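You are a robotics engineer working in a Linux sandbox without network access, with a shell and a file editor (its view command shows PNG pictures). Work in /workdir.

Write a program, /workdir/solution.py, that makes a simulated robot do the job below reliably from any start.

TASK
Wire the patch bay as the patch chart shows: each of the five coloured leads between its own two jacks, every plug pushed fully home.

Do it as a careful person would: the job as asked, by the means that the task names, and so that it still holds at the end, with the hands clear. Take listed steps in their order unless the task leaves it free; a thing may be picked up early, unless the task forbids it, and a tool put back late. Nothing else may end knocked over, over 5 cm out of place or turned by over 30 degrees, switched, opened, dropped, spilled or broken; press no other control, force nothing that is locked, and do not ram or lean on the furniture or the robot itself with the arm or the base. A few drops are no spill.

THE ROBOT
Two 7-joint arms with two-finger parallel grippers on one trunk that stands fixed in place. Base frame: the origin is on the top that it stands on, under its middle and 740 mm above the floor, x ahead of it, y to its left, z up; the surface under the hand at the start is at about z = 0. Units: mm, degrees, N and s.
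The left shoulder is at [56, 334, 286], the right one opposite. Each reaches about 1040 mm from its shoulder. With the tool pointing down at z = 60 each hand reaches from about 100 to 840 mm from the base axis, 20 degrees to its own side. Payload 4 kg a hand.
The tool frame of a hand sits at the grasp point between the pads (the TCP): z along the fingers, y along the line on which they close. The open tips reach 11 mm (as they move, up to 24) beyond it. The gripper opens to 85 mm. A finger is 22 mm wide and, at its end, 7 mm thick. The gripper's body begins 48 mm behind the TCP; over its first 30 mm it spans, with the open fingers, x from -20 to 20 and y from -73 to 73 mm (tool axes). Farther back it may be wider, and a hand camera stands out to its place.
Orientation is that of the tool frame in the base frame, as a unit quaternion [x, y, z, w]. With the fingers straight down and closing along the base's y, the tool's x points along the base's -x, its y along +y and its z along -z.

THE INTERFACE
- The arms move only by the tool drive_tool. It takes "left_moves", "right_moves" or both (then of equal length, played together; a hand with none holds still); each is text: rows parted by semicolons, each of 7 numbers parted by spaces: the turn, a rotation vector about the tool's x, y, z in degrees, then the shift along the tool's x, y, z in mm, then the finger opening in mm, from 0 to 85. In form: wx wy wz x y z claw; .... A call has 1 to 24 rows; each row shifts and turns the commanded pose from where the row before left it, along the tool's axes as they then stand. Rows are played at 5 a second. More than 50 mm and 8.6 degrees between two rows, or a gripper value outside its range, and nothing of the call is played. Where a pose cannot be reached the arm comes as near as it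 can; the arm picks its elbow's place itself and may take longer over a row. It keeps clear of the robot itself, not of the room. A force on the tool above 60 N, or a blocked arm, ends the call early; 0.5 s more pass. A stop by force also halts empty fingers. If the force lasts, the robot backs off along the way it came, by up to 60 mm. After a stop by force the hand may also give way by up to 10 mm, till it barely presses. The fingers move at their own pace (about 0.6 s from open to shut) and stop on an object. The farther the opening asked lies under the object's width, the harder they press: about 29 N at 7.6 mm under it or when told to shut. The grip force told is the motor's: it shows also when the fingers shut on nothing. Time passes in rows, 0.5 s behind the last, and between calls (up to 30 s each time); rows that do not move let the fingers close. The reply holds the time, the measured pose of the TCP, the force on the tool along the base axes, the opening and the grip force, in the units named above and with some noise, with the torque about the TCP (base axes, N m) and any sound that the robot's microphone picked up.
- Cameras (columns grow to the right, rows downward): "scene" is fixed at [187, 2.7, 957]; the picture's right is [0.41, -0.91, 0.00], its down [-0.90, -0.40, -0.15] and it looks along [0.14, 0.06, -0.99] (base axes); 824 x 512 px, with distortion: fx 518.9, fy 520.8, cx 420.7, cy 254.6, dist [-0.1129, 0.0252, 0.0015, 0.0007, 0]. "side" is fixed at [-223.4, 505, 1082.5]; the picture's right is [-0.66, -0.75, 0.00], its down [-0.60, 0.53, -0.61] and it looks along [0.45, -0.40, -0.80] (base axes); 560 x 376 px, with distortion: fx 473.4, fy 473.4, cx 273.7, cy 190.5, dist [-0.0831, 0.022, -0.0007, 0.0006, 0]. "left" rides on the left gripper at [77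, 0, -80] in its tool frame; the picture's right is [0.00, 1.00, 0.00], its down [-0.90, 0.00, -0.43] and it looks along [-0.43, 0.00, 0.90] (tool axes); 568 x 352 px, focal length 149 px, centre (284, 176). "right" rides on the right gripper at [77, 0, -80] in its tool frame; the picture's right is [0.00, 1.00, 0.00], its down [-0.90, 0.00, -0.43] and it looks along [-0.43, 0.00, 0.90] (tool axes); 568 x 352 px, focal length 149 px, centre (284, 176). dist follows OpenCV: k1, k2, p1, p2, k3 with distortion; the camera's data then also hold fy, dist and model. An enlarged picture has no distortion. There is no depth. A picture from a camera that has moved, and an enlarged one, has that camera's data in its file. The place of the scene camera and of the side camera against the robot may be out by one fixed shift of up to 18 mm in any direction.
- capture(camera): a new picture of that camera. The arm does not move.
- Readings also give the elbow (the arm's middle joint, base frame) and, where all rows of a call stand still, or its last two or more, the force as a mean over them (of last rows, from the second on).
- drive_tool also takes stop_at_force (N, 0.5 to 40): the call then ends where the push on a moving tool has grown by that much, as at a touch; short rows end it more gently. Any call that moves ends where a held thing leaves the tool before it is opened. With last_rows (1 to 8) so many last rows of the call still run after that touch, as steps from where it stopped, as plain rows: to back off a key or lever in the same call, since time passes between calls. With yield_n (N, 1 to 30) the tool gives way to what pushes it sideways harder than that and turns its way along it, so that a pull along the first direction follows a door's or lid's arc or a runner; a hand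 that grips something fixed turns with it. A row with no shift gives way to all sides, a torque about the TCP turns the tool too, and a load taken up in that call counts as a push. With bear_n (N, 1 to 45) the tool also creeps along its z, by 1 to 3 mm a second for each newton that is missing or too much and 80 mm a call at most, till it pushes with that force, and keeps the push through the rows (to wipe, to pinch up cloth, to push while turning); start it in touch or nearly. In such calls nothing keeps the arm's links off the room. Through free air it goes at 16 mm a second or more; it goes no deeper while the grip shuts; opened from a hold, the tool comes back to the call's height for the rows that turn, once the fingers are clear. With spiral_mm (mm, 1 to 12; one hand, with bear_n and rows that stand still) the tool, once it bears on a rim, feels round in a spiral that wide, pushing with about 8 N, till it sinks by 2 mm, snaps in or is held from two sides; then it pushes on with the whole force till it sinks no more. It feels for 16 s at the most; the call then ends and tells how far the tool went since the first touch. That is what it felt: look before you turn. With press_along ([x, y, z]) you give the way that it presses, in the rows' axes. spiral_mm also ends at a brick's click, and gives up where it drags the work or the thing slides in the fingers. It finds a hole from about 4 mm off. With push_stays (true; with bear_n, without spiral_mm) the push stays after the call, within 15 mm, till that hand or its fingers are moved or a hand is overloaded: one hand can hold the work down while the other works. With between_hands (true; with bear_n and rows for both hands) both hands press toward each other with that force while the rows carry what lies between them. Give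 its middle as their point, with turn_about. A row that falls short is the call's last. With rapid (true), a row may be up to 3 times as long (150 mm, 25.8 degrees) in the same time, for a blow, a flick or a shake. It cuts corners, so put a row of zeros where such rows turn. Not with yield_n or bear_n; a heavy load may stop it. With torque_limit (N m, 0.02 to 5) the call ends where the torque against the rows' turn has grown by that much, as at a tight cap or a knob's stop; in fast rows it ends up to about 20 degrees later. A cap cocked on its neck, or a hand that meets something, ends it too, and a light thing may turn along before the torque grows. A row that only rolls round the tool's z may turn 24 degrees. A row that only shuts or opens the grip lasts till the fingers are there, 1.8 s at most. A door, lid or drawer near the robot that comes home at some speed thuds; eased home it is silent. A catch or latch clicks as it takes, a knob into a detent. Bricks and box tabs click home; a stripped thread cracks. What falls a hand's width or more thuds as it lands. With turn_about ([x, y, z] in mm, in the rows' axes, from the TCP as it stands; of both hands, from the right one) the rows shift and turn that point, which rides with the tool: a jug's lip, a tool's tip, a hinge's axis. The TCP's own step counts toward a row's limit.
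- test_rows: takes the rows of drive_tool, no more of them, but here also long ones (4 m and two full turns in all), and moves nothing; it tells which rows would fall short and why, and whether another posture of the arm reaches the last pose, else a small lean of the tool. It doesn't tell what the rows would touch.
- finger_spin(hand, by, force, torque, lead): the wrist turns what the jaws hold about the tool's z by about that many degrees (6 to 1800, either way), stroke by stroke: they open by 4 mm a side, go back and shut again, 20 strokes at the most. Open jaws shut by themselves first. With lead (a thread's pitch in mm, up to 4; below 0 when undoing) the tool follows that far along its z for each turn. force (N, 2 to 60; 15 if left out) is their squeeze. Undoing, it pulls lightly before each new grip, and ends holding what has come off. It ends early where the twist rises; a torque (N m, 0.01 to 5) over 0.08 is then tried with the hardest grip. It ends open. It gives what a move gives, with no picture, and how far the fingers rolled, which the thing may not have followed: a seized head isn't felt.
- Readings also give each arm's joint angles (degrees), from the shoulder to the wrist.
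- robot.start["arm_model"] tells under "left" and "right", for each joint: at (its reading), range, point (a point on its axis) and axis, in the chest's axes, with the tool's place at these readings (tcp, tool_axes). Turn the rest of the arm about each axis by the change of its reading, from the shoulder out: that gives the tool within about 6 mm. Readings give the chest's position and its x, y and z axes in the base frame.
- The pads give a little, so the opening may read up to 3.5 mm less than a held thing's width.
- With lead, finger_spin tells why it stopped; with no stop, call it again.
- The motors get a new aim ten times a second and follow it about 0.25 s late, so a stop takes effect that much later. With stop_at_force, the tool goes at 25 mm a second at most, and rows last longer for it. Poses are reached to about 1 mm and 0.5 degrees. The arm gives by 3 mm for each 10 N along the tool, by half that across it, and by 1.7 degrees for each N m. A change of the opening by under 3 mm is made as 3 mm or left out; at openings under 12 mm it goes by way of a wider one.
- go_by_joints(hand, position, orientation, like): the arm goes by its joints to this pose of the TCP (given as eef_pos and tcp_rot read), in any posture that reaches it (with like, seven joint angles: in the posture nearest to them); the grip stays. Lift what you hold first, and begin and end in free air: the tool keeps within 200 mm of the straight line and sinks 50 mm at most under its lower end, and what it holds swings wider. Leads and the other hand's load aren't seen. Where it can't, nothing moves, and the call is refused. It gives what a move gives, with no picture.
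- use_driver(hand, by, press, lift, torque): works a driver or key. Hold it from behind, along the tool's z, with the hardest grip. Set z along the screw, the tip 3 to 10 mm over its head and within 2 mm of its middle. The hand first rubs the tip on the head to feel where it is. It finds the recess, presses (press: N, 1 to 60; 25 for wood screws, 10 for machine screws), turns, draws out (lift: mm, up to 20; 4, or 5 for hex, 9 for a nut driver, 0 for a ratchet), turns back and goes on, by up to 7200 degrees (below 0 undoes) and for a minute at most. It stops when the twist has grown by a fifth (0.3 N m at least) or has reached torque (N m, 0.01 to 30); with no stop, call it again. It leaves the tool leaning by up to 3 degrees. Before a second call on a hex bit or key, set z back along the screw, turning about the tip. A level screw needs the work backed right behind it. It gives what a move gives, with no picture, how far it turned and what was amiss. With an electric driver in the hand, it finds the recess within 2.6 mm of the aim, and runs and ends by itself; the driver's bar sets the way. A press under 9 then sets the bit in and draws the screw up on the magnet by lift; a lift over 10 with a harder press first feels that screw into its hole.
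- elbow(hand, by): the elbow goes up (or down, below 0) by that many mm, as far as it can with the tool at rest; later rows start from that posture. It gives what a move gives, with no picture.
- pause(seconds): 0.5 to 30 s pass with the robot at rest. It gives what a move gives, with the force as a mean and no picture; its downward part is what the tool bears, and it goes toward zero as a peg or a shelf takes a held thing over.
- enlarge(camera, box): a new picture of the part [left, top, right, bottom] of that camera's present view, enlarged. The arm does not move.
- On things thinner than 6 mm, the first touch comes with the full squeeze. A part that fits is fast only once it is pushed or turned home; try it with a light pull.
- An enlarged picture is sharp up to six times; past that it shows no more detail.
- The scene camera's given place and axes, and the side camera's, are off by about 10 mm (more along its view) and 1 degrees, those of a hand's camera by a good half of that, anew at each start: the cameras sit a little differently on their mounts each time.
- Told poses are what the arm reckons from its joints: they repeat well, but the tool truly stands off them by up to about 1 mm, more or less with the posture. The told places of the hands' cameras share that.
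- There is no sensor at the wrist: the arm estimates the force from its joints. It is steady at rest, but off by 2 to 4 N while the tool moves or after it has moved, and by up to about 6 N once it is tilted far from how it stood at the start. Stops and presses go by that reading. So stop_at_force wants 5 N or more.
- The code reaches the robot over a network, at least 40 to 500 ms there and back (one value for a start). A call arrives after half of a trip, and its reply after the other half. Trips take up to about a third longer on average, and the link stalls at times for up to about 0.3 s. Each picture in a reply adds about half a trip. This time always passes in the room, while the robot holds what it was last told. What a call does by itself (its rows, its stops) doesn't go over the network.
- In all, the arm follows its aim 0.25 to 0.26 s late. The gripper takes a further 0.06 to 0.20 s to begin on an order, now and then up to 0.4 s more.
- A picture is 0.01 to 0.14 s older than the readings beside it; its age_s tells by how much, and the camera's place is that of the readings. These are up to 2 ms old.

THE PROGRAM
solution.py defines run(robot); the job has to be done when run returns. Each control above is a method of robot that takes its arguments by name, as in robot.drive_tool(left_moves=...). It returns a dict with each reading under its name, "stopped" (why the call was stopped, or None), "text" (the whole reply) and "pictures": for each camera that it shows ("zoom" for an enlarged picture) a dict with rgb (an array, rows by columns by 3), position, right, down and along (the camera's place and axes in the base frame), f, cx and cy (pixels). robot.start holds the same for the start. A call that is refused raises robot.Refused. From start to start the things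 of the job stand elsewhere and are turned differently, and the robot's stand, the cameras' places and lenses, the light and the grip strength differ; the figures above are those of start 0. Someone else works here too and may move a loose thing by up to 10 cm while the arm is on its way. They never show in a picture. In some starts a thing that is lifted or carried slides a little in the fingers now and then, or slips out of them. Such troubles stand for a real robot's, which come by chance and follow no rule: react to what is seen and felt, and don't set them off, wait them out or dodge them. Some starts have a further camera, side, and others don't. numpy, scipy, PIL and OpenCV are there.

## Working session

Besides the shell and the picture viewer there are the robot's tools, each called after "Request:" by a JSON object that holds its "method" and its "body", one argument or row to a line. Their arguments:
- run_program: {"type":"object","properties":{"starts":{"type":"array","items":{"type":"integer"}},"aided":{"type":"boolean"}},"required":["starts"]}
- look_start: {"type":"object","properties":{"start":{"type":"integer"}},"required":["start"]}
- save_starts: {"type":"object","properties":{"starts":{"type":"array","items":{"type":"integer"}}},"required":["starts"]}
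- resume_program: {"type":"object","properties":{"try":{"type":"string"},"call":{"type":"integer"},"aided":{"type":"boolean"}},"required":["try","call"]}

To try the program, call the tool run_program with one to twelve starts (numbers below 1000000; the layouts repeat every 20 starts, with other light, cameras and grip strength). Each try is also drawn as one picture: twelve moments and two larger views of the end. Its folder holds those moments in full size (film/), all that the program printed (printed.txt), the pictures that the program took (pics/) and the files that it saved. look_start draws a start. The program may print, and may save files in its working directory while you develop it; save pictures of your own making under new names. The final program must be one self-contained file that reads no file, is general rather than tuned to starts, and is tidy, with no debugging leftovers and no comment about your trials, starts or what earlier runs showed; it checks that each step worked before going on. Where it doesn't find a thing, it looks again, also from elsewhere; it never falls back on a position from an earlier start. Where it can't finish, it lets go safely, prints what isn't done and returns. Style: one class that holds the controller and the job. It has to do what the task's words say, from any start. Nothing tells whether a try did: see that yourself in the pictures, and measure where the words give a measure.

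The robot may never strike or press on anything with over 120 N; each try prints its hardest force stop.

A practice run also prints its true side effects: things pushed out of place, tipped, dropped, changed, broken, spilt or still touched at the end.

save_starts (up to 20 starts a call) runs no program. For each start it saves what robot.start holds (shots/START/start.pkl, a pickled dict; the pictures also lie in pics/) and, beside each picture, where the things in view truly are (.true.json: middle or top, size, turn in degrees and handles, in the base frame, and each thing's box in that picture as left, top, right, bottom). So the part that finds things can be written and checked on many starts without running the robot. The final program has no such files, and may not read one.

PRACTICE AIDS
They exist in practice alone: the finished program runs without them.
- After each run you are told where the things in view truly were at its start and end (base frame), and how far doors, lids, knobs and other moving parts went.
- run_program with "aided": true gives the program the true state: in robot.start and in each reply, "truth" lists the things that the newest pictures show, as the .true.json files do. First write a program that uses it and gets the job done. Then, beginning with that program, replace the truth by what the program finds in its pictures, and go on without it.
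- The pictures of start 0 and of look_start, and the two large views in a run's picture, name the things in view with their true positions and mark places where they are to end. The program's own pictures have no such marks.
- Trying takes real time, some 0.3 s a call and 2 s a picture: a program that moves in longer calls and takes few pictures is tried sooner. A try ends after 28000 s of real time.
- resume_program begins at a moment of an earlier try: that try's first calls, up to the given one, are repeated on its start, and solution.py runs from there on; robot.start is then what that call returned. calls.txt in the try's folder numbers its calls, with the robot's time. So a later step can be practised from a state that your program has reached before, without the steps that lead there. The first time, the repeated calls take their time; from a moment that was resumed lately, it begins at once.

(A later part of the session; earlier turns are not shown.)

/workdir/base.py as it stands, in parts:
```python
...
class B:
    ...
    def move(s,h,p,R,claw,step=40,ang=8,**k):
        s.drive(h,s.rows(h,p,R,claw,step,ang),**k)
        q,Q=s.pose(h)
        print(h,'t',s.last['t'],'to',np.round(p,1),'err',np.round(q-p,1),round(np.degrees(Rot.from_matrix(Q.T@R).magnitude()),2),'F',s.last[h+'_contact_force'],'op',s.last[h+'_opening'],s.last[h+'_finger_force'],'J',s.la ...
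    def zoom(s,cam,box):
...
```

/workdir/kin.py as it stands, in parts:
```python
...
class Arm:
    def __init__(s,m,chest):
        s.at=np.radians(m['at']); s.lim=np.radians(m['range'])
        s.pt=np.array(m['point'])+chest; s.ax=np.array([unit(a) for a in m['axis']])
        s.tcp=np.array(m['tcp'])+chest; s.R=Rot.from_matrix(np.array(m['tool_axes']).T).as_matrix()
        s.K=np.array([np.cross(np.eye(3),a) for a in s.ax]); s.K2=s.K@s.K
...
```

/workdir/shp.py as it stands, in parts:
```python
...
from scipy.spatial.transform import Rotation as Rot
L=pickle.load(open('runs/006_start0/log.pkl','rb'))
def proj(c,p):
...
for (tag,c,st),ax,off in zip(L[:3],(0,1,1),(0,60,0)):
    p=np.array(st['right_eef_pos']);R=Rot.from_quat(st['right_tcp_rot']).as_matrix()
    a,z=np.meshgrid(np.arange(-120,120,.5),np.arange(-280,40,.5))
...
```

View /workdir/v/a.png

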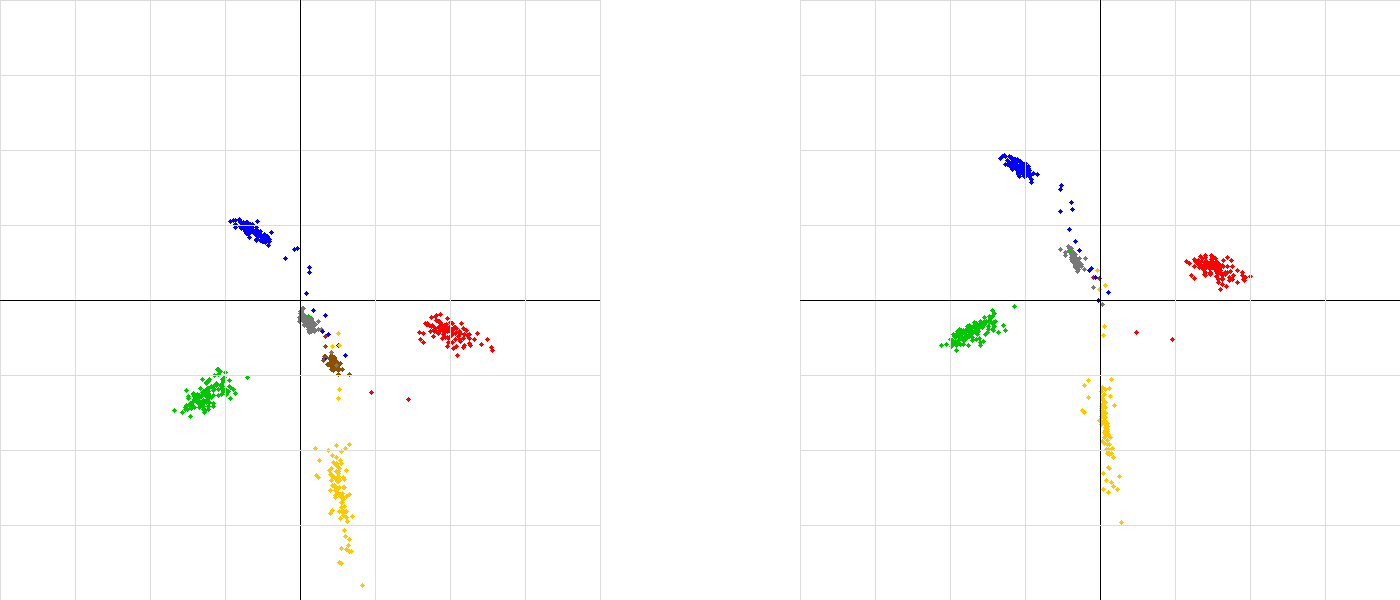

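```bash
cd /workdir; cat > vis1.py <<'E'
import numpy as np,cv2,pickle,time,json
from scipy.optimize import least_squares
UP=np.array([0,0,1.])
JACKS=np.array([[38*(c-2.5),23*r,0] for r in (1,-1) for c in range(6)],float)
def yawm(a):
    c,s=np.cos(a),np.sin(a); return np.array([[c,-s,0],[s,c,0],[0,0,1]])
def project(pic,p):
    q=p-pic['position']; z=np.maximum(q@pic['along'],1); x=q@pic['right']/z; y=q@pic['down']/z
    if 'dist' in pic:
        r=np.minimum(x*x+y*y,1.5); g=1+pic['dist'][0]*r+pic['dist'][1]*r*r; x,y=x*g,y*g
    return np.stack([pic['cx']+pic['f']*x,pic['cy']+pic.get('fy',pic['f'])*y],-1)
def rectify(pic,img,o,R,half,res):
    a,b=np.meshgrid(np.arange(-half[0],half[0]+res/2,res),np.arange(-half[1],half[1]+res/2,res))
    uv=project(pic,o+a[...,None]*R[:,0]+b[...,None]*R[:,1]).astype('f4')
    return cv2.remap(img,uv,None,cv2.INTER_LINEAR)
def ringmap(g,res):
    n=int(13/res); r=np.hypot(*np.mgrid[-n:n+1,-n:n+1])*res
    def band(a,b):
        k=np.clip(np.minimum(r-a,b-r)/res+.5,0,1); return cv2.filter2D(g,-1,k/k.sum())
    ring=band(4.5,7.5)
    return np.minimum(ring-band(9,12),2*(ring-band(-9,2.5)))
def find_bay(pic,res=1.5):
    g=np.log(pic['rgb'].astype('f4').mean(2)+8); o=np.array([380,170,53.]); half=(360,540)
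    m=np.clip(ringmap(rectify(pic,g,o,np.eye(3),half,res),res),-.05,.15); m=cv2.GaussianBlur(cv2.dilate(m,np.ones((3,3))),(0,0),1)
    n=int(100/res); best=(-9,)
    H,W=m.shape
    for a in np.radians(np.arange(-180,0,1.5)):
        s=sum(m[n+j:H-n+j,n+i:W-n+i] for i,j in np.rint((JACKS@yawm(a).T)[:,:2]/res).astype(int))
        _,v,_,l=cv2.minMaxLoc(s)
        if v>best[0]: best=(v,o[0]-half[0]+(l[0]+n)*res,o[1]-half[1]+(l[1]+n)*res,np.degrees(a))
    return (best[0]/12/.15,)+best[1:]
if __name__=='__main__':
    for i in range(20):
        s=pickle.load(open(f'shots/{i}/start.pkl','rb')); t=time.time()
        print(i,*[f"{k} {np.round(find_bay(c),2).tolist()}" for k,c in s['pictures'].items()],round(time.time()-t,1))
    s=pickle.load(open(f'shots/0/start.pkl','rb'))
E
python3 vis1.py
```

```text
0 scene [0.99, 314.0, 47.0, -91.5] right [0.98, 303.5, 35.0, -91.5] left [0.99, 300.5, 39.5, -91.5] side [0.99, 282.5, 50.0, -91.5] 1.0
1 scene [0.94, 393.5, 296.0, -129.0] right [0.96, 374.0, 257.0, -130.5] left [0.94, 372.5, 254.0, -130.5] side [0.86, 392.0, 258.5, -130.5] 0.8
2 scene [0.98, 369.5, 260.0, -133.5] right [0.93, 374.0, 270.5, -133.5] left [0.76, 368.0, 264.5, -133.5] side [0.9, 374.0, 249.5, -132.0] 0.8
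3 scene [0.99, 230.0, 39.5, -82.5] right [0.98, 246.5, 36.5, -82.5] left [0.95, 231.5, 33.5, -82.5] side [0.99, 228.5, 23.0, -82.5] 0.8
4 scene [0.83, 252.5, 50.0, -99.0] right [0.88, 245.0, 53.0, -97.5] left [0.99, 252.5, 53.0, -99.0] side [0.66, 246.5, 45.5, -99.0] 0.8
5 scene [0.89, 408.5, 348.5, -132.0] right [0.87, 414.5, 345.5, -132.0] left [0.61, 410.0, 339.5, -132.0] side [0.72, 417.5, 342.5, -132.0] 0.9
6 scene [0.88, 303.5, 9.5, -88.5] right [0.94, 324.5, 41.0, -88.5] left [0.99, 305.0, 38.0, -88.5] side [0.8, 317.0, 48.5, -88.5] 1.0
7 scene [0.95, 378.5, 234.5, -139.5] right [0.89, 390.5, 227.0, -141.0] left [0.97, 389.0, 227.0, -141.0] side [0.99, 372.5, 246.5, -139.5] 0.9
8 scene [0.86, 368.0, 258.5, -139.5] right [0.98, 381.5, 242.0, -141.0] left [0.92, 378.5, 246.5, -139.5] side [0.7, 375.5, 231.5, -139.5] 0.8
9 scene [0.94, 236.0, 32.0, -91.5] right [0.89, 246.5, 29.0, -90.0] left [0.98, 246.5, 36.5, -91.5] side [0.93, 243.5, 35.0, -91.5] 0.9
10 scene [0.86, 294.5, 48.5, -85.5] right [0.77, 300.5, 38.0, -85.5] left [0.55, 300.5, 53.0, -84.0] side [0.86, 296.0, 60.5, -87.0] 0.9
11 scene [0.92, 407.0, 353.0, -135.0] right [0.97, 407.0, 345.5, -135.0] left [0.97, 405.5, 344.0, -136.5] side [0.7, 395.0, 341.0, -135.0] 0.9
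12 scene [0.9, 267.5, 69.5, -88.5] right [0.94, 263.0, 41.0, -88.5] left [0.99, 272.0, 36.5, -88.5] side [0.97, 258.5, 32.0, -87.0] 0.9
13 scene [0.73, 404.0, 278.0, -132.0] right [0.93, 383.0, 236.0, -130.5] left [0.96, 389.0, 245.0, -130.5] side [0.81, 377.0, 224.0, -130.5] 0.9
14 scene [0.83, 236.0, 47.0, -81.0] right [0.75, 243.5, 44.0, -90.0] left [0.76, 239.0, 30.5, -84.0] side [0.97, 230.0, 44.0, -82.5] 1.1
15 scene [0.95, 369.5, 275.0, -124.5] right [0.9, 356.0, 276.5, -124.5] left [0.98, 357.5, 279.5, -124.5] side [0.47, 357.5, 273.5, -124.5] 1.1
16 scene [0.93, 267.5, 26.0, -87.0] right [0.91, 269.0, 39.5, -87.0] left [0.92, 269.0, 38.0, -88.5] side [0.82, 270.5, 26.0, -88.5] 1.1
17 scene [0.83, 273.5, 101.0, -88.5] right [0.69, 273.5, 86.0, -90.0] left [0.98, 261.5, 98.0, -88.5] side [0.81, 263.0, 104.0, -88.5] 1.0
18 scene [0.87, 284.0, 66.5, -105.0] right [0.79, 261.5, 41.0, -105.0] left [0.97, 257.0, 45.5, -105.0] side [0.89, 279.5, 50.0, -105.0] 0.9
19 scene [0.96, 291.5, 36.5, -91.5] right [0.96, 261.5, 41.0, -91.5] left [0.94, 267.5, 41.0, -91.5] side [0.96, 272.0, 20.0, -91.5] 0.9
```

```bash
cd /workdir; cat > ch.py <<'E'
from vis1 import *
from scipy.spatial.transform import Rotation as Rot
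def load(f):
    d=json.load(open(f+'.json')); d={k:(np.array(v) if isinstance(v,list) else v) for k,v in d.items()}; d['rgb']=cv2.imread(f+'.png')[...,::-1].copy(); return d
if __name__=='__main__':
    z=load('runs/003_start0/pics/004_zoom'); c=load('runs/003_start0/pics/005_zoom')
    uv=np.array([[273,145],[339,176],[405,206],[472,237],[539,268],[607,299],[233,226],[300,257],[367,288],[434,319],[501,350],[569,382]],float)
    P=JACKS@yawm(np.radians(-91.3)).T+[301,33.5,54]
    def mod(p,x):
        R=Rot.from_rotvec(x[3:]).as_matrix(); return dict(p,position=p['position']+x[:3],right=R@p['right'],down=R@p['down'],along=R@p['along'])
    # card: bottom-left, top-right corners, left edge and bottom edge
    C=np.array([609,-27,0]); Rc=yawm(np.radians(-89))
    def card(a,b,lean): return C+Rc@np.array([a,-96.5+b*np.sin(lean),b*np.cos(lean)])
    def res(x):
        m=mod(c,x[:6]); H=265/np.cos(x[6])
        return np.r_[(project(mod(z,x[:6]),P)-uv).ravel(),x[:3]/15,x[3:6]/.02,project(m,card(-210,0,x[6]))-[67,352],project(m,card(210,H,x[6]))-[783,234]]
    r=least_squares(res,np.r_[np.zeros(6),.45],x_scale=[10]*3+[.01]*4); print(r.x,np.degrees(r.x[6]),265/np.cos(r.x[6]),r.fun.round(1))
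    l=r.x[6]; R=Rc@np.array([[1,0,0],[0,-np.sin(l),0],[0,-np.cos(l),0]])
    im=rectify(mod(c,r.x[:6]),c['rgb'][...,::-1],card(0,150,l),R,(230,170),.5)
    for g in range(-220,230,20): cv2.line(im,(2*(g+230),0),(2*(g+230),10),(0,0,255)); cv2.putText(im,str(g),(2*(g+230)-10,22),0,.35,(0,0,255))
    for g in range(0,320,20): cv2.line(im,(0,2*(320-g)),(10,2*(320-g)),(0,0,255)); cv2.putText(im,str(g),(12,2*(320-g)+3),0,.35,(0,0,255))
    L=pickle.load(open('runs/006_start0/log.pkl','rb')); c=L[4][1]; c1=L[3][1]
    a=rectify(c,c['rgb'][...,::-1],np.array([0,0,140.]),np.array([[1,0,0],[0,0,1],[0,-1,0]]),(120,170),.5)
    b=rectify(c1,c1['rgb'][...,::-1],np.array([0,0,140.]),np.array([[0,0,0],[1,0,1],[0,-1,0]]),(120,170),.5)
    for q in (a,b):
        for g in range(-100,120,50): cv2.line(q,(2*(g+120),0),(2*(g+120),680),(0,255,255))
        for g in range(0,320,50): cv2.line(q,(0,2*(310-g)),(480,2*(310-g)),(0,255,255))
    cv2.imwrite('v/a.png',np.hstack([im,a,b]))
E
python3 ch.py
```

```text
[-8.40726570e+00 -4.86322931e+01 -9.36821800e+00  4.00104854e-02
  3.53720295e-03 -1.01758236e-03  4.56476203e-01] 26.154159854644373 295.2280076925018 [ 0.1  1.6 -0.3  0.7 -0.1  1.  -0.4  0.6 -0.   0.4 -0.1  0.5  1.3 -0.6
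  0.1 -1.  -0.4 -1.2 -0.4 -1.   0.2 -0.6  0.5 -0.9 -0.6 -3.2 -0.6  2.
  0.2 -0.1 -2.1  0.5  1.1  0.4]
```

View /workdir/v/a.png

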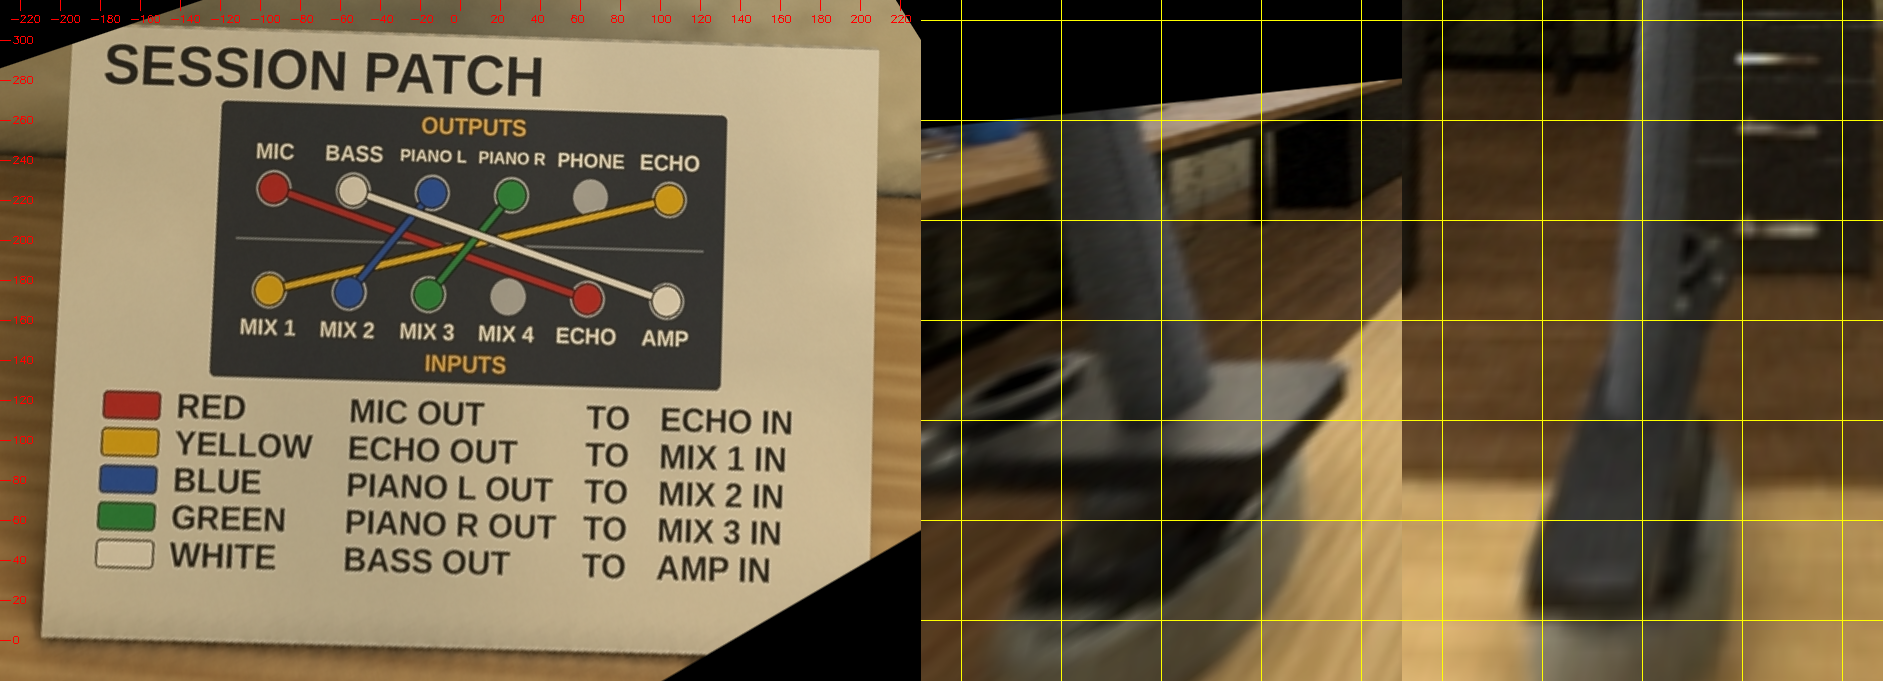

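```bash
mkdir -p /workdir/src; cd /workdir/src; cat > a_head.py <<'E'
"""Wire a patch bay as its chart shows.

Each plug is taken with the hand at a slant, stood upright and pushed into its
jack. The hand cameras find the bay, the chart and the plugs, and every move is
tried on a model of the arm and the desk before it is made.

Lengths are in mm. A "stance" is a pose of the tool as six numbers: x, y, z,
heading (the side that the camera is on), lean (about that heading) and slant
(of the fingers toward that heading), the angles in degrees.
"""
import cv2
import numpy as np
from scipy.optimize import least_squares, linear_sum_assignment
from scipy.spatial.transform import Rotation

HANDS = ("left", "right")
UP = np.array([0.0, 0.0, 1.0])
TOOL_DOWN = np.diag([1.0, -1.0, -1.0])
CAMERA_AT = np.array([77.0, 0.0, -80.0])

# The bay, in its own frame: origin in the middle of its top, y toward the outputs.
BAY_HALF = np.array([137.0, 67.0])
BAY_TOP = 53.0
JACKS = np.array([[38.0 * (col - 2.5), 23.0 * row, 0.0] for row in (1, -1) for col in range(6)])

# The chart, in its own frame: origin in the middle of its front foot, y toward its back.
CHART_LEAN = np.radians(26.5)
CHART_HALF_WIDTH, CHART_DEPTH, CHART_TOP = 210.0, 193.0, 265.0
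CHART_PANEL_AT, CHART_PANEL_HALF = 197.0, np.array([127.0, 68.0])
CHART_DOTS = JACKS[:, :2] * [1.045, 1.08]

# A plug, along its axis from the middle of its barrel.
BARREL_RADIUS, PIN_RADIUS = 7.0, 3.175
BOOT_END, BARREL_HALF, PIN_TIP = -28.0, 18.0, 48.0

# Colours as log(R/G) and log(B/G).
HUES = {"green": (-0.62, -0.65), "blue": (-0.35, 0.47), "white": (0.05, -0.15),
        "red": (1.0, -0.22), "yellow": (0.25, -1.25)}

PAD_HALF, PAD_END = 11.0, 23.5
GAP = 26.0          # finger opening round a plug
SAFE_Z = 215.0      # tool height for travel


def mirrored(balls, axis):
    balls = np.array(balls, float)
    other = balls.copy()
    other[:, axis] *= -1
    return np.vstack([balls, other])


# The hand as balls (x, y, z, radius) in the tool frame, the fingers' ends first.
HAND_BALLS = np.vstack([
    mirrored(mirrored([[6.5, 16, 19, 4.5], [6, 17, 9, 6], [6, 18, -3, 7], [6, 19, -14, 7]], 0), 1),
    mirrored(mirrored([[6, 32, -24, 9], [11, 19, -26, 10], [6, 44, -42, 11], [6, 55, -64, 13],
                       [10, 16, -48, 12], [6, 40, -76, 13]], 0), 1),
    mirrored([[-43, 8, -86, 16], [-43, 8, -112, 16], [60, 28, -135, 29]], 1),
    [[79, 0, -94, 26], [52, 0, -112, 18], [55, 0, -150, 30], [0, 0, -105, 43], [0, 0, -140, 45],
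     [0, 0, -180, 45], [0, 0, -220, 48], [0, 0, -265, 56], [0, 0, -310, 58]]])
FINGER_BALLS = 16


def unit(v):
    return v / np.linalg.norm(v, axis=-1, keepdims=True)


def level(heading):
    """The level unit vector of a heading."""
    angle = np.radians(heading)
    return np.stack([np.cos(angle), np.sin(angle), np.zeros_like(angle)], -1)


def heading_of(v):
    return np.degrees(np.arctan2(v[..., 1], v[..., 0]))


def wrap(angle):
    return (angle + 180.0) % 360.0 - 180.0


def turned(heading):
    """The axes, as columns, of a level frame with this heading."""
    x = level(np.asarray(heading, float))
    return np.stack([x, np.cross(UP, x), np.broadcast_to(UP, x.shape)], -1)


def axes_of(stance):
    angles = np.asarray(stance, float)[..., 3:] * [1, 1, -1]
    matrix = Rotation.from_euler("ZXY", angles.reshape(-1, 3), degrees=True).as_matrix()
    return matrix.reshape(angles.shape + (3,)) @ TOOL_DOWN


def stance_of(place, axes):
    angles = Rotation.from_matrix(axes @ TOOL_DOWN).as_euler("ZXY", degrees=True)
    return np.r_[place, angles * [1, 1, -1]]


def stance_with(point, place, heading, slant, lean=0.0):
    """The stance that puts a point of the tool frame at a place."""
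    stance = np.r_[0.0, 0.0, 0.0, heading, lean, slant]
    stance[:3] = place - axes_of(stance) @ point
    return stance


def shifted(stance, shift):
    return stance + np.r_[shift, 0.0, 0.0, 0.0]


def raised(stance, height):
    return shifted(stance, UP * max(height - stance[2], 0.0))


def in_rows(stances, step=45.0, turn=7.5):
    """Cuts the straight ways between stances into steps that fit a row each."""
    rows = [stances[0]]
    for a, b in zip(stances, stances[1:]):
        count = max(np.linalg.norm(b[:3] - a[:3]) / step, np.linalg.norm(b[3:] - a[3:]) / turn)
        if count > 1e-6:
            rows.extend(np.linspace(a, b, int(np.ceil(count)) + 1)[1:])
    return np.array(rows)


def to_segment(points, a, b):
    along = np.clip((points - a) @ (b - a) / ((b - a) @ (b - a)), 0.0, 1.0)
    return np.linalg.norm(points - a - along[..., None] * (b - a), axis=-1)


def project(picture, points):
    ray = points - picture["position"]
    depth = np.maximum(ray @ picture["along"], 1.0)
    x, y = ray @ picture["right"] / depth, ray @ picture["down"] / depth
    if "dist" in picture:
        r2 = np.minimum(x * x + y * y, 1.5)
        gain = 1 + picture["dist"][0] * r2 + picture["dist"][1] * r2 * r2
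        x, y = x * gain, y * gain
    return np.stack([picture["cx"] + picture["f"] * x,
                     picture["cy"] + picture.get("fy", picture["f"]) * y], -1)


def ray_of(picture, pixel):
    x, y = (np.asarray(pixel) - [picture["cx"], picture["cy"]]).T / picture["f"]
    return unit(picture["along"] + np.multiply.outer(x, picture["right"]) + np.multiply.outer(y, picture["down"]))


def sample(picture, image, points):
    """An image's values where the points lie in it; 0 outside it."""
    pixels = project(picture, points).astype(np.float32)
    values = cv2.remap(image, pixels.reshape(-1, *pixels.shape[-2:]), None, cv2.INTER_LINEAR)
    return values.reshape(points.shape[:-1] + image.shape[2:])


def grid(half, step):
    """Points of the plane z = 0 round its origin, as rows by columns by 3."""
    x, y = np.meshgrid(*(np.arange(-round(h / step), round(h / step) + 1) * step for h in half))
    return np.stack([x, y, np.zeros_like(x)], -1)


def log_grey(picture):
    return np.log(picture["rgb"].astype(np.float32).mean(2) + 8)


def log_hue(rgb):
    """log(R/G), log(B/G) and the log of the brightest channel."""
    log = np.log(rgb.astype(np.float32) + 8)
    return log[..., 0] - log[..., 1], log[..., 2] - log[..., 1], log.max(-1)


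def ramp(x, low, high):
    return np.clip((x - low) / (high - low), 0.0, 1.0)


class PatchBayJob:
    """The controller and the job."""

    def __init__(self, robot):
        self.robot = robot
        self.readings = robot.start
        self.random = np.random.default_rng(0)
        chest, axes = np.array(robot.start["chest position"]), np.array(robot.start["chest axes"])
        self.models = {hand: self.arm_model(robot.start["arm_model"][hand], chest, axes) for hand in HANDS}
        self.openings = dict.fromkeys(HANDS, 85.0)
        self.parked = set()
        self.mounts = {}        # hand: how its camera truly sits against its told place
        self.bay = None         # x, y, heading
        self.chart = None       # x, y, heading
        self.wiring = {}        # colour: its two jacks
        self.seated = {}        # jack: colour
        self.loose = {}         # colour: its loose plugs as last seen

E
cat > b_arm.py <<'E'
    # ------------------------------------------------------------ arm model

    @staticmethod
    def arm_model(told, chest, axes):
        spins = unit(np.array(told["axis"]) @ axes)
        return {"at": np.radians(told["at"]), "range": np.radians(told["range"]),
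                "points": chest + np.array(told["point"]) @ axes, "spins": spins,
                "skews": np.array([np.cross(np.eye(3), spin) for spin in spins]),
                "tcp": chest + np.array(told["tcp"]) @ axes,
                "axes": Rotation.from_matrix((np.array(told["tool_axes"]) @ axes).T).as_matrix()}

    def forward(self, hand, joints):
        """Tool place and axes, joint places and joint axes for a batch of postures."""
        model = self.models[hand]
        turn, shift = np.tile(np.eye(3), (len(joints), 1, 1)), np.zeros((len(joints), 3))
        points, spins = [], []
        for angle, point, spin, skew in zip((joints - model["at"]).T, model["points"], model["spins"], model["skews"]):
            points.append(turn @ point + shift)
            spins.append(turn @ spin)
            angle = angle[:, None, None]
            turn = turn @ (np.eye(3) + np.sin(angle) * skew + (1 - np.cos(angle)) * (skew @ skew))
            shift = points[-1] - turn @ point
        return turn @ model["tcp"] + shift, turn @ model["axes"], np.stack(points, 1), np.stack(spins, 1)

    def step_toward(self, hand, joints, stances):
        """One least-squares step of a batch of postures, as the arm takes it, and how far off they were."""
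        place, axes, points, spins = self.forward(hand, joints)
        twist = Rotation.from_matrix(axes_of(stances) @ axes.transpose(0, 2, 1)).as_rotvec()
        error = np.hstack([(stances[:, :3] - place) / 1000, twist])
        motion = np.concatenate([np.cross(spins, place[:, None] - points) / 1000, spins], 2)
        low, high = self.models[hand]["range"].T
        free = np.ones(joints.shape)
        for _ in range(2):
            weighted = motion * free[..., None]
            system = motion.transpose(0, 2, 1) @ weighted + 1e-4 * np.eye(6)
            change = np.clip((weighted @ np.linalg.solve(system, error[..., None]))[..., 0], -0.5, 0.5)
            free[(joints + change < low) | (joints + change > high)] = 1e-4
        return np.clip(joints + change, low, high), np.linalg.norm(error * [1000, 1000, 1000, 200, 200, 200], axis=1)

    def posture(self, hand):
        return np.radians(self.readings[hand + "_joint angles"])

    def tool(self, hand):
        axes = Rotation.from_quat(self.readings[hand + "_tcp_rot"]).as_matrix()
        return np.array(self.readings[hand + "_eef_pos"], float), axes

    def stance(self, hand, near=0.0):
        """The hand's stance, with its heading within half a turn of the one given."""
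        stance = stance_of(*self.tool(hand))
        stance[3] = near + wrap(stance[3] - near)
        return stance

    # ------------------------------------------------------------ clearances

    def on_bay(self, points):
        return np.r_[self.bay[:2], BAY_TOP] + points @ turned(self.bay[2]).T

    def in_bay(self, points):
        return (points - np.r_[self.bay[:2], BAY_TOP]) @ turned(self.bay[2])

    def room_distance(self, points):
        """How far points are from the bay, its plugs, the chart and the wall behind the chart."""
        local = self.in_bay(points)
        out = np.concatenate([np.abs(local[..., :2]) - BAY_HALF, local[..., 2:]], -1)
        distance = np.linalg.norm(np.maximum(out, 0), axis=-1) + np.minimum(out.max(-1), 0)
        over = np.maximum(local[..., 2] - (BARREL_HALF - BOOT_END), 0) ** 2
        for jack in self.seated:
            aside = (local[..., 0] - JACKS[jack, 0]) ** 2 + (local[..., 1] - JACKS[jack, 1]) ** 2
            distance = np.minimum(distance, np.sqrt(aside + over) - BARREL_RADIUS)
        x, y, z = np.moveaxis((points - np.r_[self.chart[:2], 0]) @ turned(self.chart[2]), -1, 0)
        ahead = z * np.sin(CHART_LEAN) - y * np.cos(CHART_LEAN)
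        chart = np.maximum(np.maximum(np.abs(x) - CHART_HALF_WIDTH, z - CHART_TOP), ahead)
        wall = CHART_DEPTH - y
        return np.minimum(distance, np.minimum(chart, wall) - 8)

    def body_distance(self, hand, points):
        """How far points are from the mast, the arms' feet and the other arm."""
        other = HANDS[hand == "left"]
        rods = [([-100, 0, 80], [45, 0, 80], 42), ([0, 0, 0], [0, 0, 60], 48), ([0, 0, 100], [-200, 0, 950], 30)]
        for model in self.models.values():
            rods.append((model["points"][1] * [1, 1, 0], model["points"][1], 55))
        tool, _, joints, _ = self.forward(other, self.posture(other)[None])
        chain = [*joints[0, [1, 3, 5]], tool[0]]
        rods += [(a, b, 75) for a, b in zip(chain, chain[1:])]
        return np.min([to_segment(points, np.array(a, float), np.array(b, float)) - r for a, b, r in rods], 0)

    def hand_clearance(self, hand, places, axes):
        """The least room round the hand in each pose; the fingers' ends may touch the desk."""
        points = places[..., None, :] + HAND_BALLS[:, :3] @ np.swapaxes(axes, -1, -2)
        distance = self.room_distance(points)
        rest = points[..., FINGER_BALLS:, :]
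        distance[..., FINGER_BALLS:] = np.min(
            [distance[..., FINGER_BALLS:], rest[..., 2], self.body_distance(hand, rest)], 0)
        return (distance - HAND_BALLS[:, 3]).min(-1)

    def arm_clearance(self, hand, joints):
        """The least room round the elbow and forearm in each posture."""
        points = self.forward(hand, joints)[2]
        points = np.stack([(points[:, 1] + 2 * points[:, 3]) / 3, points[:, 3],
                           (points[:, 3] + points[:, 4]) / 2, points[:, 4], points[:, 5]], 1)
        distance = np.min([self.room_distance(points), self.body_distance(hand, points), points[..., 2]], 0)
        return distance.min(1) - 58

    # ------------------------------------------------------------ planning

    def follow(self, hand, joints, routes):
        """Plays routes on the model from these postures: each one's strain, inf where it fails."""
        limits = self.models[hand]["range"]
        length = max(map(len, routes))
        routes = np.array([np.vstack([route, np.tile(route[-1], (length - len(route), 1))]) for route in routes])
        joints, strain = joints.copy(), np.zeros(len(routes))
        for row in range(length):
            live = np.flatnonzero(np.isfinite(strain))
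            if not len(live):
                break
            now = joints[live]
            for _ in range(3):
                now, error = self.step_toward(hand, now, routes[live, row])
            slack = np.degrees(np.minimum(now - limits[:, 0], limits[:, 1] - now))
            room = self.arm_clearance(hand, now)
            jump = np.degrees(np.abs(now - joints[live]).max(1))
            cost = (ramp(slack.min(1), 12, 0) + 2 * ramp(slack[:, [3, 5]].min(1), 8, 0) + 2 * ramp(room, 30, 0)
                    + ramp(np.degrees(now[:, 3]), 40, 15) + ramp(jump, 14, 30))
            cost[(error > 1.5) | (room < 0) | (jump > 30)] = np.inf
            joints[live], strain[live] = now, np.maximum(strain[live], cost)
        return strain

    def postures_for(self, hand, stances):
        """For each stance, elbow-up postures with the elbow swung differently; NaN where there is none."""
        foot = self.models[hand]["points"][1]
        wrists = stances[:, :3] - 310 * axes_of(stances)[..., 2] - foot
        spin = self.models[hand]["spins"][0, 2]
        found = []
        for swing in (0, -35, 35, -70, 70):
            joints = np.tile(np.radians([0.0, 30, swing, 95, 0, 60, 0]), (len(stances), 1))
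            place, _, points, _ = self.forward(hand, joints[:1])
            joints[:, 0] = np.radians(wrap(spin * (heading_of(wrists) - heading_of(points[0, 5] - foot))))
            place, axes, _, spins = self.forward(hand, joints)
            want = axes_of(stances)[..., 0]
            joints[:, 6] = np.clip(np.arctan2(np.sum(np.cross(axes[..., 0], want) * spins[:, 6], 1),
                                              np.sum(axes[..., 0] * want, 1)), -3.0, 3.0)
            for _ in range(14):
                joints, error = self.step_toward(hand, joints, stances)
            joints[error > 0.5] = np.nan
            found.append(joints)
        return np.stack(found, 1)

    def swing_is_clear(self, hand, start, end):
        """Whether the arm stays clear, and near the straight line, while its joints go from start to end."""
        joints = np.linspace(start, end, 25)
        places, axes, _, _ = self.forward(hand, joints)
        return (places[:, 2].min() > min(places[0, 2], places[-1, 2]) - 40
                and to_segment(places, places[0], places[-1] + 0.01).max() < 180
                and self.hand_clearance(hand, places, axes).min() > 0 and self.arm_clearance(hand, joints).min() > 0)

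    def choose(self, options):
        """The cheapest option that an arm can play, with its "lead_in" and "swing" filled in; or None.

        An option has a hand, a cost and a route of stances. The hand rises, comes over the route's
        beginning, either in a straight line or by a swing of its joints, and sinks to it.
        """
        ranked = []
        for hand in HANDS:
            mine = sorted((option for option in options if option["hand"] == hand), key=lambda o: o["cost"])[:40]
            if not mine:
                continue
            here, posture = self.stance(hand), self.posture(hand)
            tops = np.array([raised(option["route"][0], SAFE_Z) for option in mine])
            trials = []
            for option, top, postures in zip(mine, tops, self.postures_for(hand, tops)):
                for laps in (-360, 0, 360):
                    start = np.r_[here[:3], top[3] + wrap(here[3] - top[3]) + laps, here[4:]]
                    rows = in_rows([start, raised(start, SAFE_Z), top])
                    if abs(start[3] - top[3]) < 300 and self.hand_clearance(
                            hand, rows[1:, :3], axes_of(rows[1:])).min(initial=0) >= 0:
                        trials.append((dict(option, lead_in=[start, raised(start, SAFE_Z), top], swing=None),
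                                       posture, len(rows) / 50))
                trials += [(dict(option, lead_in=[top], swing=joints), joints, 0.4 + np.abs(joints - posture).max() / 4)
                           for joints in postures if np.isfinite(joints).all()]
            if trials:
                strains = self.follow(hand, np.array([joints for _, joints, _ in trials]),
                                      [in_rows([*plan["lead_in"], *plan["route"]]) for plan, _, _ in trials])
                ranked += [dict(plan, cost=plan["cost"] + effort + strain)
                           for (plan, _, effort), strain in zip(trials, strains) if np.isfinite(strain)]
        for plan in sorted(ranked, key=lambda p: p["cost"]):
            hand = plan["hand"]
            if plan["swing"] is None or self.swing_is_clear(hand, self.risen_posture(hand), plan["swing"]):
                return plan
        return None

    def risen_posture(self, hand):
        joints = self.posture(hand)[None]
        here = self.stance(hand)
        for stance in in_rows([here, raised(here, SAFE_Z)]):
            for _ in range(2):
                joints, _ = self.step_toward(hand, joints, stance[None])
        return joints[0]

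    def route_clearance(self, hand, route):
        rows = in_rows(route, step=25.0)
        return self.hand_clearance(hand, rows[:, :3], axes_of(rows)).min()

E
cd ..; cat > feas.py <<'E'
import pickle,json,glob,time,sys,types
exec(open('src/a_head.py').read()+open('src/b_arm.py').read())
from vis1 import find_bay
def truth(i):
    th={}
    for f in sorted(glob.glob(f'shots/{i}/pics/*.true.json')):
        for t in json.load(open(f))['things']: th[(t['name'],tuple(t['centre']))]=t
    return list(th.values())
def grip(th,depth=6.):
    t=np.radians(th); a=np.array([np.sin(t),0,np.cos(t)]); n=np.array([-np.cos(t),0,np.sin(t)])
    return np.array([-PAD_HALF,0,PAD_END])-depth*n+a*depth*(np.tan(t)**-1*0+ (np.tan(t)-1/np.tan(t))/2)
if __name__=='__main__':
  for i in map(int,sys.argv[1:]):
    s=pickle.load(open(f'shots/{i}/start.pkl','rb')); J=PatchBayJob(types.SimpleNamespace(start=s))
    J.bay=np.median([find_bay(c)[1:] for c in s['pictures'].values()],0)
    c=[t for t in truth(i) if 'chart' in t['name']][0]; J.chart=np.r_[(np.array(c['centre'])-96.5*turned(c['yaw'])[:,1])[:2],c['yaw']]
    J.readings=dict(s); J.readings['left_joint angles']=[-85,5,0,100,0,75,0]; J.readings['right_joint angles']=[-30 if J.bay[2]>-112 else 30,-10,0,125,0,65,0]
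    print('start',i,J.bay,J.chart.round()); t0=time.time()
    for j in (0,1,2,3,5,6,7,8,10,11):
        J.seated={k:1 for k in (0,1,2,3,5,6,7,8,10,11) if k!=j}
        line=''
        for th in (35,45,55):
            hs=J.bay[2]+np.arange(0,360,15.); out=[]
            S=np.array([stance_with(grip(th),J.on_bay(JACKS[j])+UP*24,h,-th) for h in hs])
            res=np.zeros(len(hs),int)
            for n,hand in enumerate(HANDS):
                cl=J.hand_clearance(hand,S[:,:3],axes_of(S)); T=S+[0,0,100,0,0,0]
                Q=J.postures_for(hand,T)
                for k in np.flatnonzero(cl>0):
                    q=Q[k][np.isfinite(Q[k]).all(1)]
                    if len(q) and np.isfinite(J.follow(hand,q,[in_rows([T[k],S[k]])]*len(q))).any(): res[k]+=n+1
            line+=' '+''.join('.LR*'[r] for r in res)
        print('BF'[j//6]+str(j%6),line)
    print(time.time()-t0)
E
python3 feas.py 0 3 17 8 11
```

```text
start 0 [302.    43.25 -91.5 ] [513. -29. -89.]
B0  .....***LLLLLR.......... .....**LLLLLL........... ....*...LLLLL...........
B1  .....***................ .....***................ ....*...................
B2  .....***................ .....***................ ....R...................
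B3  .*******............**.. .**.****................ ....R...L...............
B5  ************...........L *RRRR****.**...........L RRRRR...L...............
F0  ...........L.RR..RR*.... ...........L......R*.... ...........LL.....R*....
F1  .................RR*.... .................RR*.... .................RR.....
F2  .................R****** .................R***.LL .................R..*...
F4  ........**...*RR****.... .............RR.R*.*.... ................R..*L...
F5  L*....*..........***LLLL LR....*..........**LL..L .R....*.........*..LL...
6.396619081497192
start 3 [230.75  35.   -82.5 ] [490.  71. -91.]
B0  .....*****L.R........... .....***LLL............. ....***LLLL.............
B1  .....***................ .....***................ ....***LL...............
B2  .....***................ .....***................ ....****L...............
B3  .*******............*L.. .**.****................ ....****L...............
B5  ************...........L *RR******.**...........L RRRR*****...............
F0  ...........R....RR*..... ................RR*..... ................RRL.....
F1  .................R*..... .................R...... ................RR......
F2  .................*..*LLL ......................LL ................R.......
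F4  ........**...RR*..**.... .............RR....L.... ....................L...
F5  L*....*..........**LL..L LR....*...........*L...L .R....*............L....
10.245762825012207
start 17 [268.25  99.5  -88.5 ] [447. 146. -89.]
B0  .....**LLLLLL........... .....*.LLLLLL........... .........LLLL...........
B1  .....***................ .....*.L................ ........................
B2  .....***................ .....*.*................ ........................
B3  .*******............**.. .**.**.*................ ........................
B5  ************...........* ******.**.**...........L *RRR...................L
F0  ...........L......RR.... ...........L......RR.... ...........L......RR....
F1  .................RR*.... ..................R*.... .................RR.....
F2  .................RR***** .................RR.*.** .................R*.....
F4  ........**...RRRR***.... .............R..R*...... ................R*......
F5  **....*..........****LLL L*....*............*LLLL LR..............R...LL.L
9.300739765167236
start 8 [ 377.    244.25 -139.5 ] [ 454.   43. -131.]
B0  .....**LLLLLLL.......... .....*..LLLLLL.......... ...........LLL..........
B1  .....**L................ .....**L................ ....*...................
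B2  .....***................ .....***................ ....*...................
B3  .*******............RR.. .**.****................ ....*...................
B5  ***********L...........* *********.LL...........* **RR*..................*
F0  ...........LLLLLLLLL.... ...........LLLLLLLL..... ...........LLLLLLLL.....
F1  .................LL..... .................LL..... ................LLL.....
F2  .................L..RRRR .................L....RR ................LL......
F4  ........**...LLLL.R..... .............LL.L....... ................L.......
F5  **....*...............RR **....*...............RR **....*...............R*
8.316396713256836
start 11 [ 406.25  344.75 -135.  ] [ 536.  139. -133.]
B0  .....LLLLLLLLL.......... .....LLLL..LLL.......... ....*L.......L..........
B1  .....LLL................ .....*LL................ ....**.L................
B2  .....*LL................ .....*LL................ ....**.L................
B3  .******L............RR.. .**.***L................ ....**.LL...............
B5  ********LLLL...........R ********L.LL...........R ***L**.*L...............
F0  ...........LLLLLLLLL.... ...........LLLLLLLLL.... ............LLLLLLLL....
F1  .................LLL.... .................LLL.... ................LLLL....
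F2  .................LL...RR .................LL....R ................LLL.....
F4  ........LL...LLLLL...... .............LL.LL...... ................LL......
F5  R*....*................R R*....*................R L*....*.........LL.....R
7.684549570083618
```

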